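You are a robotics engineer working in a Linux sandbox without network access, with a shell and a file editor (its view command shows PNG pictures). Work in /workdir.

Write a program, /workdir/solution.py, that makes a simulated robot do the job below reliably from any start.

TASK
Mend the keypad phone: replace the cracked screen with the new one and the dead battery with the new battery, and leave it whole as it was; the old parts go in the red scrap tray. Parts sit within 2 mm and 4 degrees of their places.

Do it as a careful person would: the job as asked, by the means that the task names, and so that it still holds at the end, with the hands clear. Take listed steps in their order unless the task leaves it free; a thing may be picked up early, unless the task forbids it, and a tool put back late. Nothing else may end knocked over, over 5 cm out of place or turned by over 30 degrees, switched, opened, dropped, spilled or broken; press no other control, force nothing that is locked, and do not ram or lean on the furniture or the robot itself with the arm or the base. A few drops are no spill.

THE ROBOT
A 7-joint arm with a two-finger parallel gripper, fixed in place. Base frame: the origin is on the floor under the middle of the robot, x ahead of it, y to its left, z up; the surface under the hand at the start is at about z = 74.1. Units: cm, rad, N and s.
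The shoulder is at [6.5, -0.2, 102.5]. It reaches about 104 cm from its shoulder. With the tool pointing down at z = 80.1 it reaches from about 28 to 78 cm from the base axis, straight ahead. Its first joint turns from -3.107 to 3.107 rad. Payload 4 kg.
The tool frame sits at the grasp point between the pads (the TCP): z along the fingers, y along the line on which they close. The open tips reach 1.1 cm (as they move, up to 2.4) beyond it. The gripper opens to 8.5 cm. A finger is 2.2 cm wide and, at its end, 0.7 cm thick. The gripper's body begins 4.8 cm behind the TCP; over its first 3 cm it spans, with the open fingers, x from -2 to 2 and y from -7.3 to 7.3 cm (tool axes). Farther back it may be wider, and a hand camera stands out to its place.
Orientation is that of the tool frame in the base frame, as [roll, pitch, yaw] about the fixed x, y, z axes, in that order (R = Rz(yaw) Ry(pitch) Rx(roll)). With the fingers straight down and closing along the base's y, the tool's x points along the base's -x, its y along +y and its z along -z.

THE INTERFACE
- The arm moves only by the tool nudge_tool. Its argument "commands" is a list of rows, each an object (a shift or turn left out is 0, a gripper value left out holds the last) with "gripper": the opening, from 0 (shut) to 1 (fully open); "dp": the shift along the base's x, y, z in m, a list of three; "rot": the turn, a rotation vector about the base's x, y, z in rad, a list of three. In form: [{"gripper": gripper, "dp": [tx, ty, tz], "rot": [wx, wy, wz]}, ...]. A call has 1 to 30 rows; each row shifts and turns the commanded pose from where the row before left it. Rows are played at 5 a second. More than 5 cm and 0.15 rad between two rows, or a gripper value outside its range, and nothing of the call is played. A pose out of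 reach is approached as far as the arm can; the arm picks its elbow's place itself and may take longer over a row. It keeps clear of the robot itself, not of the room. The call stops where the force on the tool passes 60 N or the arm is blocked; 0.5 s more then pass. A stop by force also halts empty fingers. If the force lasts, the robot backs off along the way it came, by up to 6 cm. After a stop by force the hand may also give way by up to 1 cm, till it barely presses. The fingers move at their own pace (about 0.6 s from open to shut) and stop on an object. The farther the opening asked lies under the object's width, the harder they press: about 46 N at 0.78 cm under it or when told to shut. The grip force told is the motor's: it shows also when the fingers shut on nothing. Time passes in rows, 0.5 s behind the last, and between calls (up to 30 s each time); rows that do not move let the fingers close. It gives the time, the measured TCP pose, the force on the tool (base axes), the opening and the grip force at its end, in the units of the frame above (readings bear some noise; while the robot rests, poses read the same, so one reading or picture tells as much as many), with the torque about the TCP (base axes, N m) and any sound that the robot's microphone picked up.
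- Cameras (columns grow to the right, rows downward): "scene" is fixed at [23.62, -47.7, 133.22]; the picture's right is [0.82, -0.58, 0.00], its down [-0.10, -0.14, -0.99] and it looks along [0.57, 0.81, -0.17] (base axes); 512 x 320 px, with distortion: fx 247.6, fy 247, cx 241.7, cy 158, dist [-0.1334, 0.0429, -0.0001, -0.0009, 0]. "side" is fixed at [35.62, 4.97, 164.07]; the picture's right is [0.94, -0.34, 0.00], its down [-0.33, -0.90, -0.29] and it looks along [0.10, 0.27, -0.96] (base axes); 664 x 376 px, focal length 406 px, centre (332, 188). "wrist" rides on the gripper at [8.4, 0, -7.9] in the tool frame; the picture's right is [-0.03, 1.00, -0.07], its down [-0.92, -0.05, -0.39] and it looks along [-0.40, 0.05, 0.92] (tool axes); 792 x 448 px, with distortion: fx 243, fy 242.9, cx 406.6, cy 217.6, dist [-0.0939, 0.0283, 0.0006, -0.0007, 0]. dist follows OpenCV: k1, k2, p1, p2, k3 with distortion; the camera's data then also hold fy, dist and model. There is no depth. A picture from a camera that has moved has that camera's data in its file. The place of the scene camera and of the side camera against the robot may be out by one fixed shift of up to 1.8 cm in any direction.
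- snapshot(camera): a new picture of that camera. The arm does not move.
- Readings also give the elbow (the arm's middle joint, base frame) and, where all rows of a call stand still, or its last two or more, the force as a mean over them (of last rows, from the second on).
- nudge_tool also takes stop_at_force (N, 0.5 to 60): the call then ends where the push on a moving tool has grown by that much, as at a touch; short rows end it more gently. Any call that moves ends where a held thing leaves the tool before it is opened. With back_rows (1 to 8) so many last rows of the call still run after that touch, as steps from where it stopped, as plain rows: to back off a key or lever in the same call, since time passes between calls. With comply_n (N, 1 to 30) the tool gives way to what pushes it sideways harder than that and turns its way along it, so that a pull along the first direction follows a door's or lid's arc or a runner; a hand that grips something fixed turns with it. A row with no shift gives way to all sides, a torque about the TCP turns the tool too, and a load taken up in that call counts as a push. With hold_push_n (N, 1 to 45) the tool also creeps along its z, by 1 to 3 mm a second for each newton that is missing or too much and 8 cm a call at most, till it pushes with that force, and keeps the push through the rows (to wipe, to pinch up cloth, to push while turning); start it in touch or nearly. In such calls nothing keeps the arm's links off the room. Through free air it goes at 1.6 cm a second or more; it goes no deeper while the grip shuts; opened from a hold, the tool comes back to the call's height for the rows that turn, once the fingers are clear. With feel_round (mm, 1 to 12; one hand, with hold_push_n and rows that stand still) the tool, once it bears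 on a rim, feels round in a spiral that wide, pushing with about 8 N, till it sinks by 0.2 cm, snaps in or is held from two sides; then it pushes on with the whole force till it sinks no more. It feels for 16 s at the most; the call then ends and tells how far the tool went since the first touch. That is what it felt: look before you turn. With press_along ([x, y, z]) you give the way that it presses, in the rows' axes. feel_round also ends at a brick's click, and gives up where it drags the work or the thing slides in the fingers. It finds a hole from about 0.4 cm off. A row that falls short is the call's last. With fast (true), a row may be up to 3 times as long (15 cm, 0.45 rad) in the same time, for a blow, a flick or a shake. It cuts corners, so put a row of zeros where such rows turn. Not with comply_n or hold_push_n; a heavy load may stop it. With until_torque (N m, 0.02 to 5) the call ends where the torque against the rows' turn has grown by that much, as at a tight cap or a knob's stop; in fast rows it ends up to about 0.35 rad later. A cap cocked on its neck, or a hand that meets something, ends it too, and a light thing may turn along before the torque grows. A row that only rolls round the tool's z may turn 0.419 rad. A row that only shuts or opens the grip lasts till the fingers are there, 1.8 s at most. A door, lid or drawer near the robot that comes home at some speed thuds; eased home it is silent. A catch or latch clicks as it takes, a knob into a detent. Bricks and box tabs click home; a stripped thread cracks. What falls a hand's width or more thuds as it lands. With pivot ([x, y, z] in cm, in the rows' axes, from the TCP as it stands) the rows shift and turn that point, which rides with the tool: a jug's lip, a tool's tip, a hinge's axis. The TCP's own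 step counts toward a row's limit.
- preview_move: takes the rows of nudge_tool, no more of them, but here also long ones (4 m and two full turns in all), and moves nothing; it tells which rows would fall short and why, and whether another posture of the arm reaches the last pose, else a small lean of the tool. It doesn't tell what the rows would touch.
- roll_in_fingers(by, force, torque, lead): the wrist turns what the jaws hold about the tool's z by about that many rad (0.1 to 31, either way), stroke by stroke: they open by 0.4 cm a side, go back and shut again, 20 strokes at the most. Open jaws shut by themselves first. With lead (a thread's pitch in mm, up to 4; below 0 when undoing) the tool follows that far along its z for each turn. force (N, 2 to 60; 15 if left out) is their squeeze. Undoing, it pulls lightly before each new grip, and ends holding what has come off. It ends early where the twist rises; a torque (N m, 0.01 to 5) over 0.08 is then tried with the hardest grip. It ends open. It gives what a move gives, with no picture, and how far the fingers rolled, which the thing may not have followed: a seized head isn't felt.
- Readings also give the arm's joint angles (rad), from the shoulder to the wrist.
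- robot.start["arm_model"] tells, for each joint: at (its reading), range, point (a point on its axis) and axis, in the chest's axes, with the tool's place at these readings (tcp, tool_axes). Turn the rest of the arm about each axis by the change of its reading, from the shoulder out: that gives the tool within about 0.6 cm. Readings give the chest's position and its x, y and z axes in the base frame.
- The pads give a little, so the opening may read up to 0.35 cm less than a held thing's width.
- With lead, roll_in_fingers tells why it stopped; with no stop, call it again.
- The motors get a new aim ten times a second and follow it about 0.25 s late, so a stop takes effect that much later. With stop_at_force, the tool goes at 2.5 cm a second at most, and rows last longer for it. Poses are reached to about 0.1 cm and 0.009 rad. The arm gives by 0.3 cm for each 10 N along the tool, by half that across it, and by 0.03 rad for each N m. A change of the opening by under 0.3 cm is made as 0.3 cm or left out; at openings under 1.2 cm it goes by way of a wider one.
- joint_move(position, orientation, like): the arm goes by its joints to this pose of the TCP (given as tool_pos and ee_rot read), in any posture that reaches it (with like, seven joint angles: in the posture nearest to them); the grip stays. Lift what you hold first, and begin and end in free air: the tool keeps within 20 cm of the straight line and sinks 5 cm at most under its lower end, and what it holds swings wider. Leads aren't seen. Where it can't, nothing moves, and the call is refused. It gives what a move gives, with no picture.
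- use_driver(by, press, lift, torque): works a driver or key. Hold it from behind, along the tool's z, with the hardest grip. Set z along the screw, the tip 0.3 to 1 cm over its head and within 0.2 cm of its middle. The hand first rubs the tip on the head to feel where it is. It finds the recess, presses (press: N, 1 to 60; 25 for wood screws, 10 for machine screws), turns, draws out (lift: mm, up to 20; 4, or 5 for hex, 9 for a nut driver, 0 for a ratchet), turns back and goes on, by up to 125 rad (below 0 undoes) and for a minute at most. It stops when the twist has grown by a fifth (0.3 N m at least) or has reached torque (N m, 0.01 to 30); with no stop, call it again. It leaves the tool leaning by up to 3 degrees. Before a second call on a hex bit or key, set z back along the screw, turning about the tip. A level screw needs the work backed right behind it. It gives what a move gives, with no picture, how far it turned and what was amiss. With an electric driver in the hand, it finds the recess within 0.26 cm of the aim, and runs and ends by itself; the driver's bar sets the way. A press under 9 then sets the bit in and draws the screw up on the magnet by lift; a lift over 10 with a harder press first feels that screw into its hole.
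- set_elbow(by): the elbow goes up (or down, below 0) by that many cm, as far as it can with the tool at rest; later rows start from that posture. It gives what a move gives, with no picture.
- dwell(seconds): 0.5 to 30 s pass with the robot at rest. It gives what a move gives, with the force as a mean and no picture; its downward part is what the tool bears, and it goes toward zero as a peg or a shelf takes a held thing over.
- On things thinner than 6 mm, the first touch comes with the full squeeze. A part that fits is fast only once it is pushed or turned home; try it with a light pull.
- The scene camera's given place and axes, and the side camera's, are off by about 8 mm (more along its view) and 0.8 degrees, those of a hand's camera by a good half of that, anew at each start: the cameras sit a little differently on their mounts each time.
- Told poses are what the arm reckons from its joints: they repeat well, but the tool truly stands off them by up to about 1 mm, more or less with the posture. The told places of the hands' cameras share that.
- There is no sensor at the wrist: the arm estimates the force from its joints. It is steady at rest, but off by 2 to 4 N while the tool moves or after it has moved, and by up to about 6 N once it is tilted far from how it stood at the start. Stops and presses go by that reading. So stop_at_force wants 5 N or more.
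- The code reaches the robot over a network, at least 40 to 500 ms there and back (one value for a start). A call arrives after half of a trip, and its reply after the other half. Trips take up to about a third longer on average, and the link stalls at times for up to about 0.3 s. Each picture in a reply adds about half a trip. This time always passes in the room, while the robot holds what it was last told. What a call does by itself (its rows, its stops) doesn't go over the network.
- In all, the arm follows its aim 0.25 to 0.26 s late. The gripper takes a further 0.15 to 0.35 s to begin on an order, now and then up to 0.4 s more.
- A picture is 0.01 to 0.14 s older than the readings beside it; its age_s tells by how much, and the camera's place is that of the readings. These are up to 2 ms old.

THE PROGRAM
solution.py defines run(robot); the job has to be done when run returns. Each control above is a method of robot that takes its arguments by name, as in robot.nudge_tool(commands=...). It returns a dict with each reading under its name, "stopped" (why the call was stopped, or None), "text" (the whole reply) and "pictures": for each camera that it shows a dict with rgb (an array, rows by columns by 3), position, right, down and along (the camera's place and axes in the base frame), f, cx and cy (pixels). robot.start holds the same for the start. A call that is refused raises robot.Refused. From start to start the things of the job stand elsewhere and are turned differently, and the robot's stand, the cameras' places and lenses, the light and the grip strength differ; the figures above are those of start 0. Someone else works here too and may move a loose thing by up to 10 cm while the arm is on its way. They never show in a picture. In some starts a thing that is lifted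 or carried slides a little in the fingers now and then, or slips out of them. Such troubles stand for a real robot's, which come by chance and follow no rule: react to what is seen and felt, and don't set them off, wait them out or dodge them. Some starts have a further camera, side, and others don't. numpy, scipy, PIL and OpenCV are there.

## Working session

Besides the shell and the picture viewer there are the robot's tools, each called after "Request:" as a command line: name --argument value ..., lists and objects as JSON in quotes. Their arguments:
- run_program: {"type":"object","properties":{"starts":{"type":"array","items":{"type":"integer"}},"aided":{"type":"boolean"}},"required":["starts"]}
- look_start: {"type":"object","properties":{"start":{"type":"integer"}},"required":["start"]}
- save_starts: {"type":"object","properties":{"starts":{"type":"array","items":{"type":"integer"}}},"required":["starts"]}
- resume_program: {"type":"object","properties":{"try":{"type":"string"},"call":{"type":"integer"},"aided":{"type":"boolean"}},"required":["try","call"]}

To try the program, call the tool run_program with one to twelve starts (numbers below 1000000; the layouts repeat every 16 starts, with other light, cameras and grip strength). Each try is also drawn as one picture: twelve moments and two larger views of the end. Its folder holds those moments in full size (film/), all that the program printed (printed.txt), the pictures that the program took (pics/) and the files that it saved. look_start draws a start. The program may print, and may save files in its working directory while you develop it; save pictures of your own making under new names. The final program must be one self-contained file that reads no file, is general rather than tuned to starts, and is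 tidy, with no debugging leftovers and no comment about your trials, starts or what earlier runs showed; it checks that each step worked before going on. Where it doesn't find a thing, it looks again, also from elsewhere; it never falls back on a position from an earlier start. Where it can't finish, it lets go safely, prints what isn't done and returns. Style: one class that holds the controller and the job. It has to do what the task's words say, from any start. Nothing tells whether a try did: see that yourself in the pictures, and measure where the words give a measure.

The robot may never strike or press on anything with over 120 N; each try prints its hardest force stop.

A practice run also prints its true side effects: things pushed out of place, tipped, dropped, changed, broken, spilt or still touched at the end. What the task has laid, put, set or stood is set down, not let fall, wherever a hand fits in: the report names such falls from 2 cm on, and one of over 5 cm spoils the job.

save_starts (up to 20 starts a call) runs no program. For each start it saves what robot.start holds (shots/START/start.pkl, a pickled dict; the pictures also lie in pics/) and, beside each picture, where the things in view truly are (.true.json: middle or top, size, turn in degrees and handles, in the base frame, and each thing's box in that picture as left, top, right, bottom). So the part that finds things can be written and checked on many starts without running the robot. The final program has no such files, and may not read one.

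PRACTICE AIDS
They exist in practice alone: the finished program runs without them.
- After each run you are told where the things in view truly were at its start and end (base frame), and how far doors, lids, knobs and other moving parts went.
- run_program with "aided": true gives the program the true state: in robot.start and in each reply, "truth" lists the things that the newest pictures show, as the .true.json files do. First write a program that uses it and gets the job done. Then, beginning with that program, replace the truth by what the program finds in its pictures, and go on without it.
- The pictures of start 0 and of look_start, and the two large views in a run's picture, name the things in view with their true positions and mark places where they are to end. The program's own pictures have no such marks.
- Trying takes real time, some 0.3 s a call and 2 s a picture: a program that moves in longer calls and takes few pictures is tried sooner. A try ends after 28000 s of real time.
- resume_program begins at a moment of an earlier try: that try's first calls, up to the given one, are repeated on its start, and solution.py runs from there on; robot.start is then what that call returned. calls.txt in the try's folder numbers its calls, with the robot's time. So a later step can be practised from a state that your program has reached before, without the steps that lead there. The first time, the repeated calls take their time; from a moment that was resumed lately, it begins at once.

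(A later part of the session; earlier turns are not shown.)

View /workdir/runs/057_start4013/film.png

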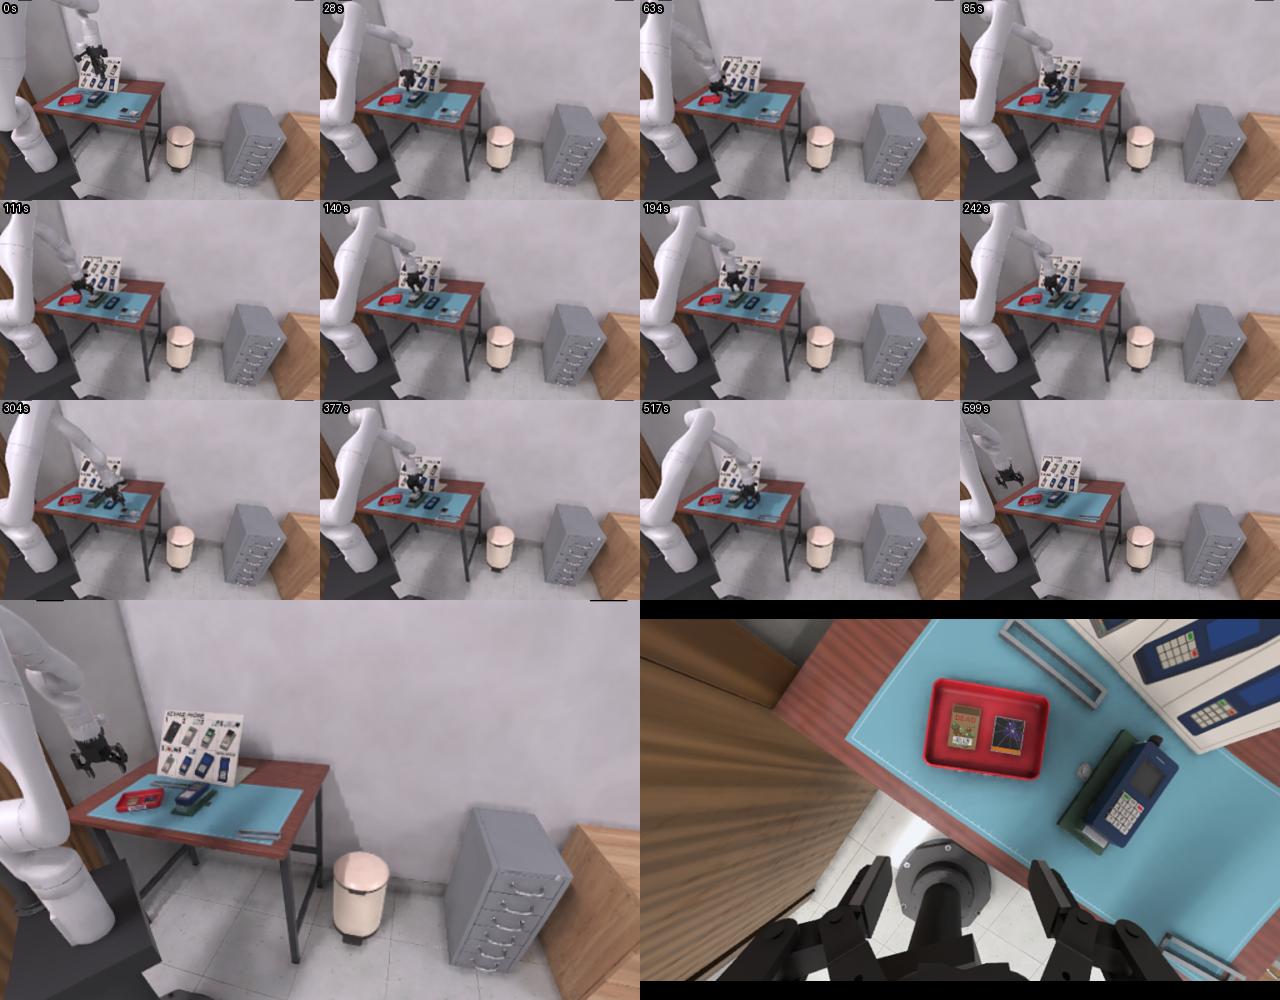

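View /workdir/runs/057_start4015/film.png

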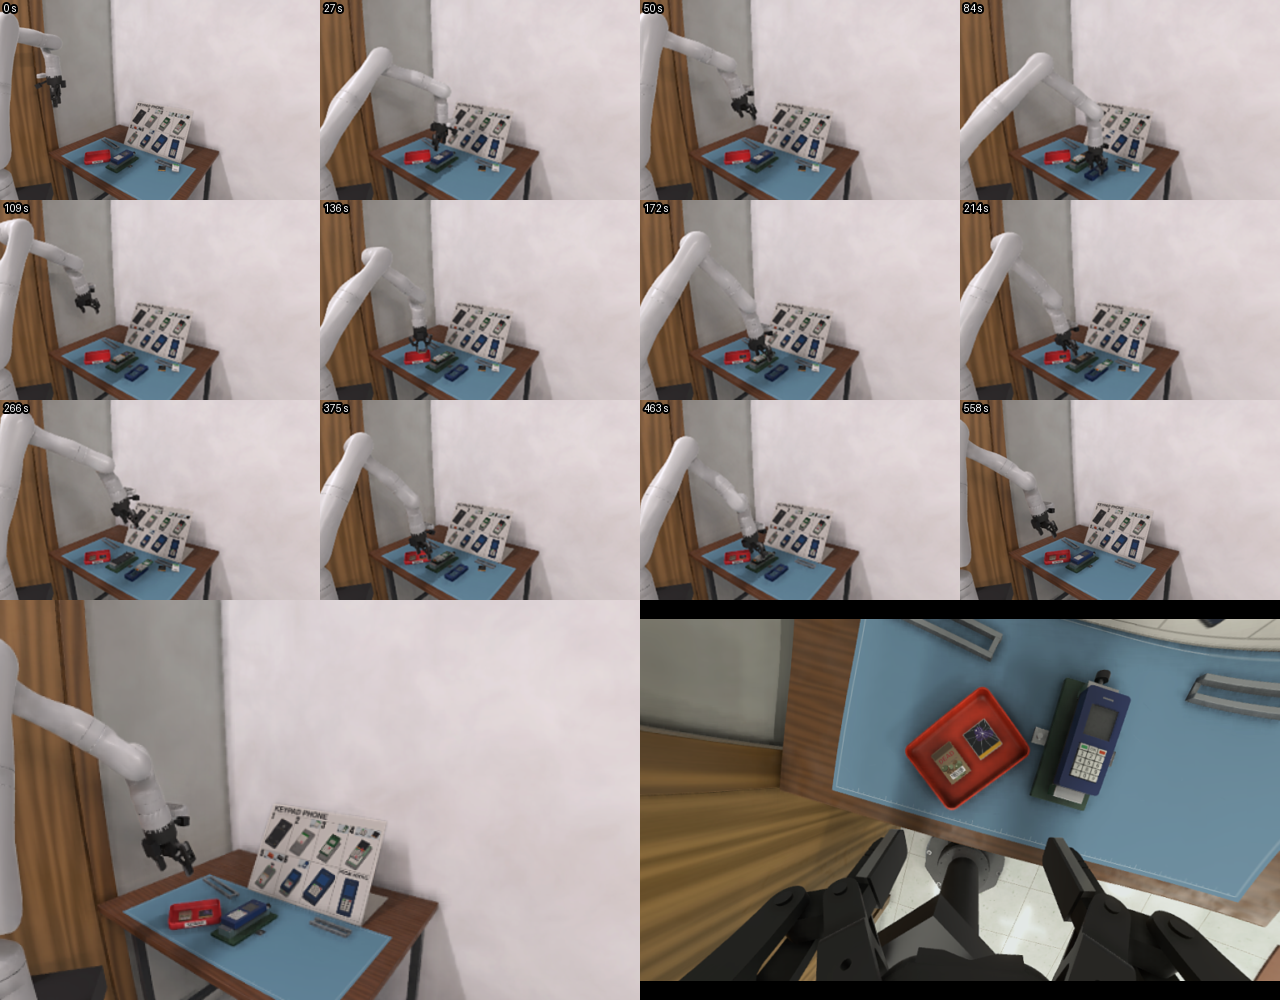

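View /workdir/runs/057_start4016/film.png

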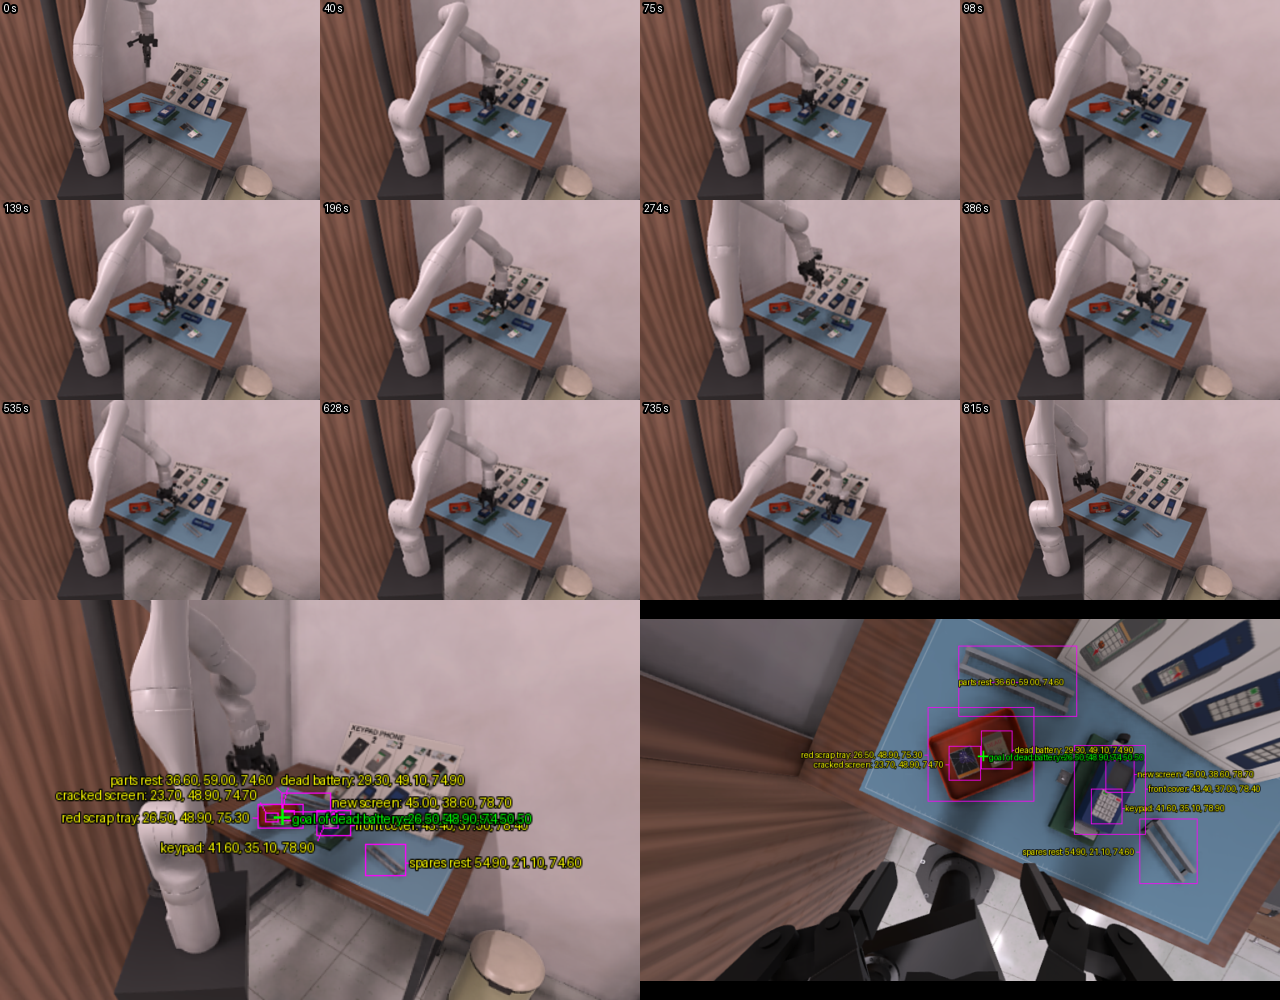

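View /workdir/runs/057_start4022/film.png

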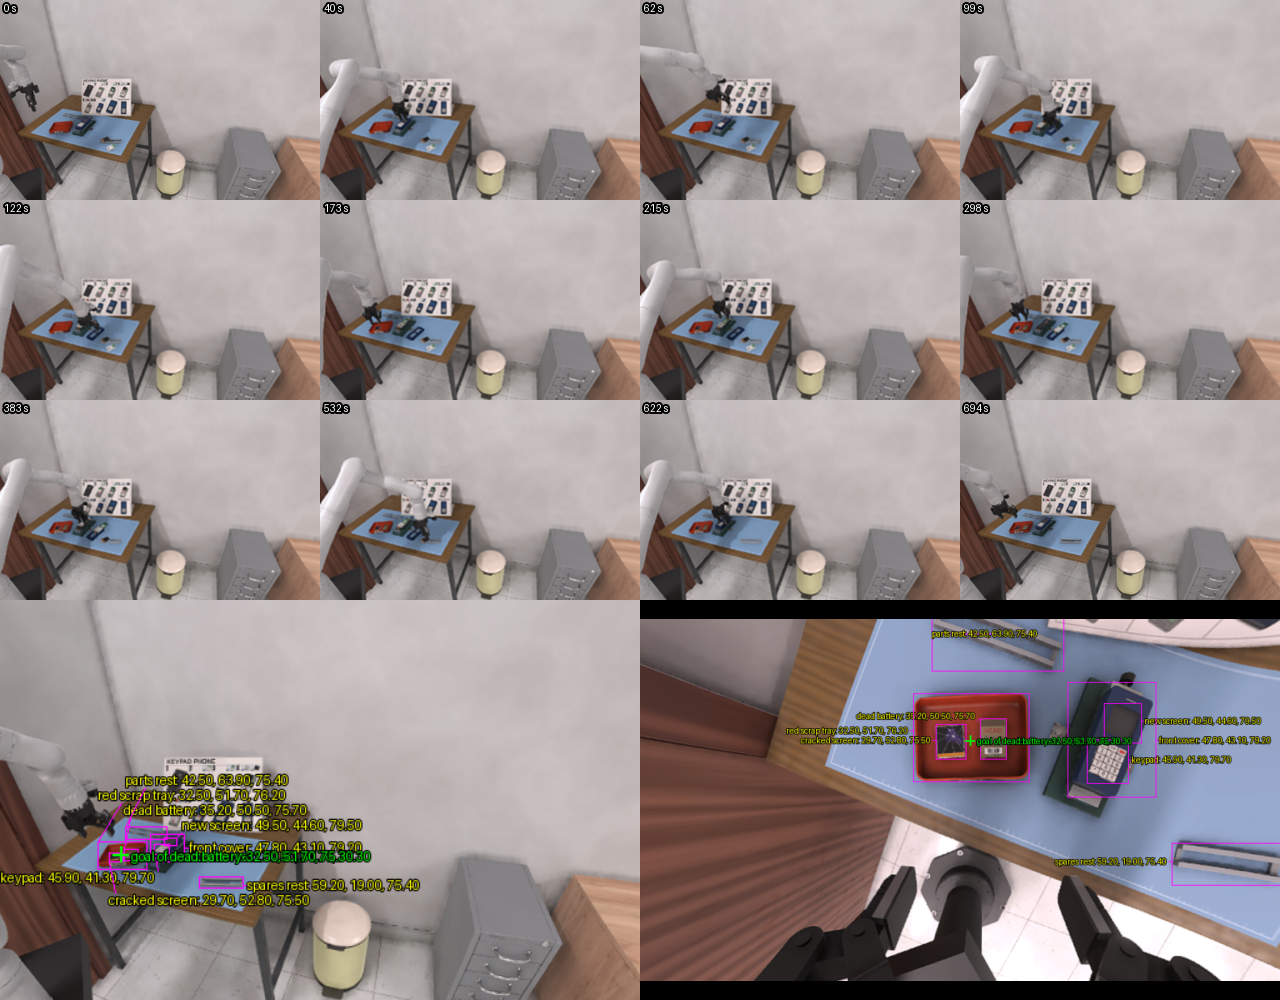

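```bash
cd /workdir/runs; ls 057_start4016 057_start4016/film; ls 057_start4016/pics | wc -l; ls 057_start4016/pics | head -8; cat 057_start4016/printed.txt; cat ../dev/sv.py; head -c 1500 057_start4016/calls.txt
```

```text
057_start4016:
calls.txt
film
film.png
pics
printed.txt
solution.py

057_start4016/film:
00_0s.png
01_40s.png
02_75s.png
03_98s.png
04_139s.png
05_196s.png
06_274s.png
07_386s.png
08_535s.png
09_628s.png
10_735s.png
11_815s.png
304
000_scene.json
000_scene.png
000_side.json
000_side.png
000_wrist.json
000_wrist.png
006_wrist.json
006_wrist.png
The fingers missed the board.
The fingers missed the board.
The phone is mended and the old parts are in the scrap tray.
from ld import *
ims=[];lab=[]
for a in sys.argv[3:]:
    run,ns=a.split(':'); r,s=run.split('_'); m=SimpleNamespace(run=glob.glob('/workdir/runs/%03d_start%s'%(int(r),s))[0])
    for n in ns.split(','): v=view(m,int(n)); ims.append(v.raw); lab.append(s+' '+n)
montage(ims,int(sys.argv[1]),'/workdir/tmp/a.png',float(sys.argv[2]),lab)
1 2.0 s nudge_tool
2 9.2 s joint_move
3 11.3 s nudge_tool
4 12.0 s nudge_tool
5 12.1 s snapshot
6 16.8 s nudge_tool
7 17.5 s nudge_tool
8 17.6 s snapshot
9 20.6 s nudge_tool
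10 21.4 s nudge_tool
11 21.4 s snapshot
12 22.5 s nudge_tool
13 23.3 s nudge_tool
14 23.3 s snapshot
15 24.4 s nudge_tool
16 25.1 s nudge_tool
17 25.2 s snapshot
18 28.0 s nudge_tool
19 28.7 s nudge_tool
20 28.8 s snapshot
21 34.7 s nudge_tool
22 35.5 s nudge_tool
23 36.2 s nudge_tool
24 37.0 s nudge_tool
25 37.7 s nudge_tool
26 38.5 s nudge_tool
27 39.2 s nudge_tool
28 40.0 s nudge_tool
29 40.7 s nudge_tool
30 41.5 s nudge_tool
31 42.3 s nudge_tool
32 43.1 s nudge_tool
33 43.9 s nudge_tool
34 44.6 s nudge_tool
35 45.4 s nudge_tool
36 47.6 s nudge_tool
37 48.4 s nudge_tool
38 48.4 s snapshot
39 50.0 s nudge_tool
40 50.7 s nudge_tool
41 50.8 s snapshot
42 52.4 s nudge_tool
43 53.1 s nudge_tool
44 53.2 s snapshot
45 54.6 s nudge_tool
46 55.3 s nudge_tool
47 55.4 s snapshot
48 57.9 s nudge_tool
49 58.7 s nudge_tool
50 58.7 s snapshot
51 59.9 s nudge_tool
52 60.7 s nudge_tool
53 60.7 s snapshot
54 61.7 s nudge_tool
55 62.5 s nudge_tool
56 62.5 s snapshot
57 63.7 s nudge_tool
58 64.7 s nudge_tool
59 65.5 s nudge_tool
60 66.2 s nudge_tool
61 66.3 s snapshot
62 67.3 s nudge_tool
63 68.0 s nudge_tool
64 68.8 s nudge_tool
65 69.5 s nudge_tool
66 70.3 s nudge_tool
67 71.0 s nudge_tool
68 72.8 s nudge_tool
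69 74.9 s nudge_tool
70 77.4 s nudge_tool
71 78.8 s nudge_tool
72 81.9 s nudge_tool
73 84.0 s nudge_tool
74 84.
```

```bash
cd /workdir/runs/057_start4016/pics; ls *_wrist.png | tr '\n' ' ' | sed 's/_wrist.png//g'; echo; cat > /workdir/dev/mont.py <<'E'
import sys,cv2,numpy as np,glob
# mont.py run start cols scale first last [step]
r,s,cols,sc,a,b=sys.argv[1:7]; st=int(sys.argv[7]) if len(sys.argv)>7 else 1
fs=[f for f in sorted(glob.glob('/workdir/runs/%03d_start%s/pics/*_wrist.png'%(int(r),s))) if int(a)<=int(f.split('/')[-1].split('_')[0])<=int(b)][::st]
ims=[]
for f in fs:
    im=cv2.resize(cv2.imread(f),None,fx=float(sc),fy=float(sc),interpolation=cv2.INTER_AREA)
    cv2.putText(im,f.split('/')[-1][:4],(4,16),0,0.55,(0,255,255),2); ims.append(im)
c=int(cols)
while len(ims)%c: ims.append(ims[0]*0)
cv2.imwrite('/workdir/tmp/a.png',np.vstack([np.hstack(ims[i:i+c]) for i in range(0,len(ims),c)]))
print(len(fs))
E
```

```text
000 006 010 013 017 020 024 045 049 052 055 059 062 065 071 103 106 109 113 116 119 123 126 130 133 137 141 171 174 177 180 184 187 190 194 197 200 205 220 231 234 237 241 244 247 250 255 284 287 290 293 296 299 303 306 310 313 316 321 332 348 351 354 357 360 363 369 382 386 389 394 407 410 413 418 429 455 458 461 464 467 470 473 476 479 483 486 489 492 496 499 502 507 520 536 539 542 545 548 551 554 557 561 564 567 570 573 576 579 584 598 664 667 670 673 676 679 683 687 710 714 717 720 723 726 729 732 735 738 741 744 747 750 753 758 772 787 790 793 819 822 825 828 831 834 837 840 843 846 849 
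```

```bash
cd /workdir/dev; python mont.py 57 4016 4 0.6 348 479
```

```text
25
```

View /workdir/tmp/a.png

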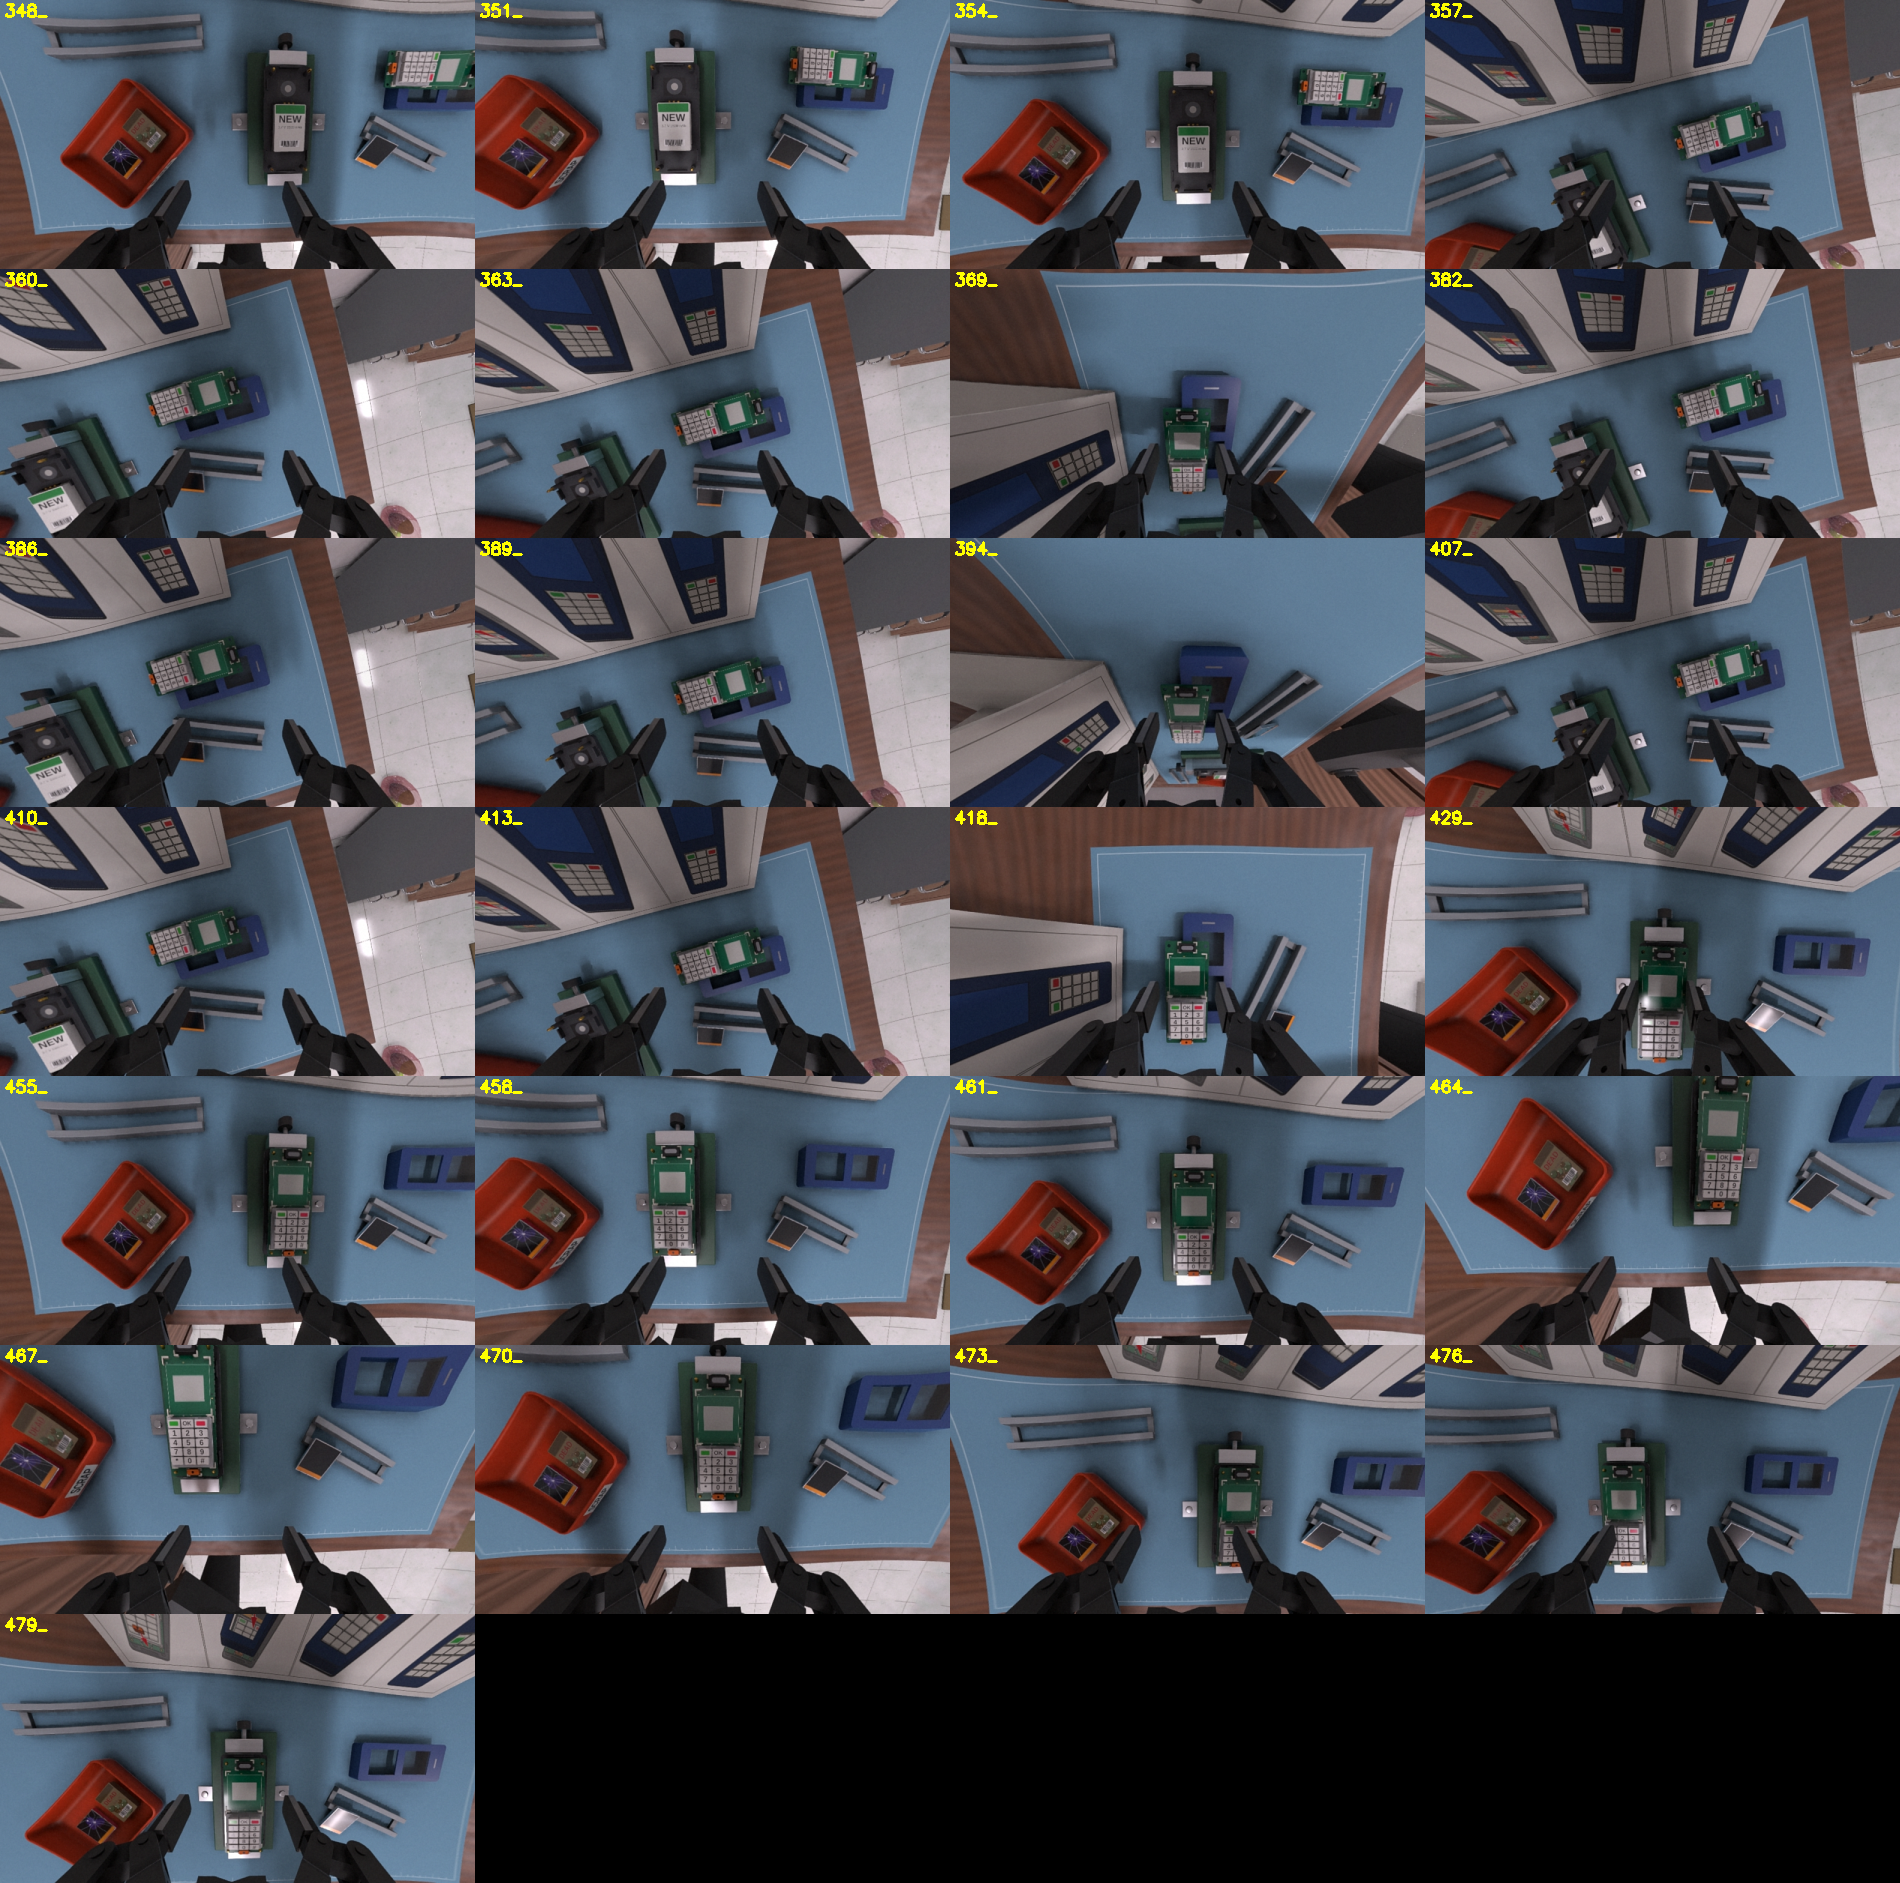

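```bash
cd /workdir/dev; python mont.py 57 4016 4 0.6 180 316; cp /workdir/tmp/a.png /workdir/tmp/b.png; python mont.py 57 4016 4 0.6 570 795
```

```text
28
34
```

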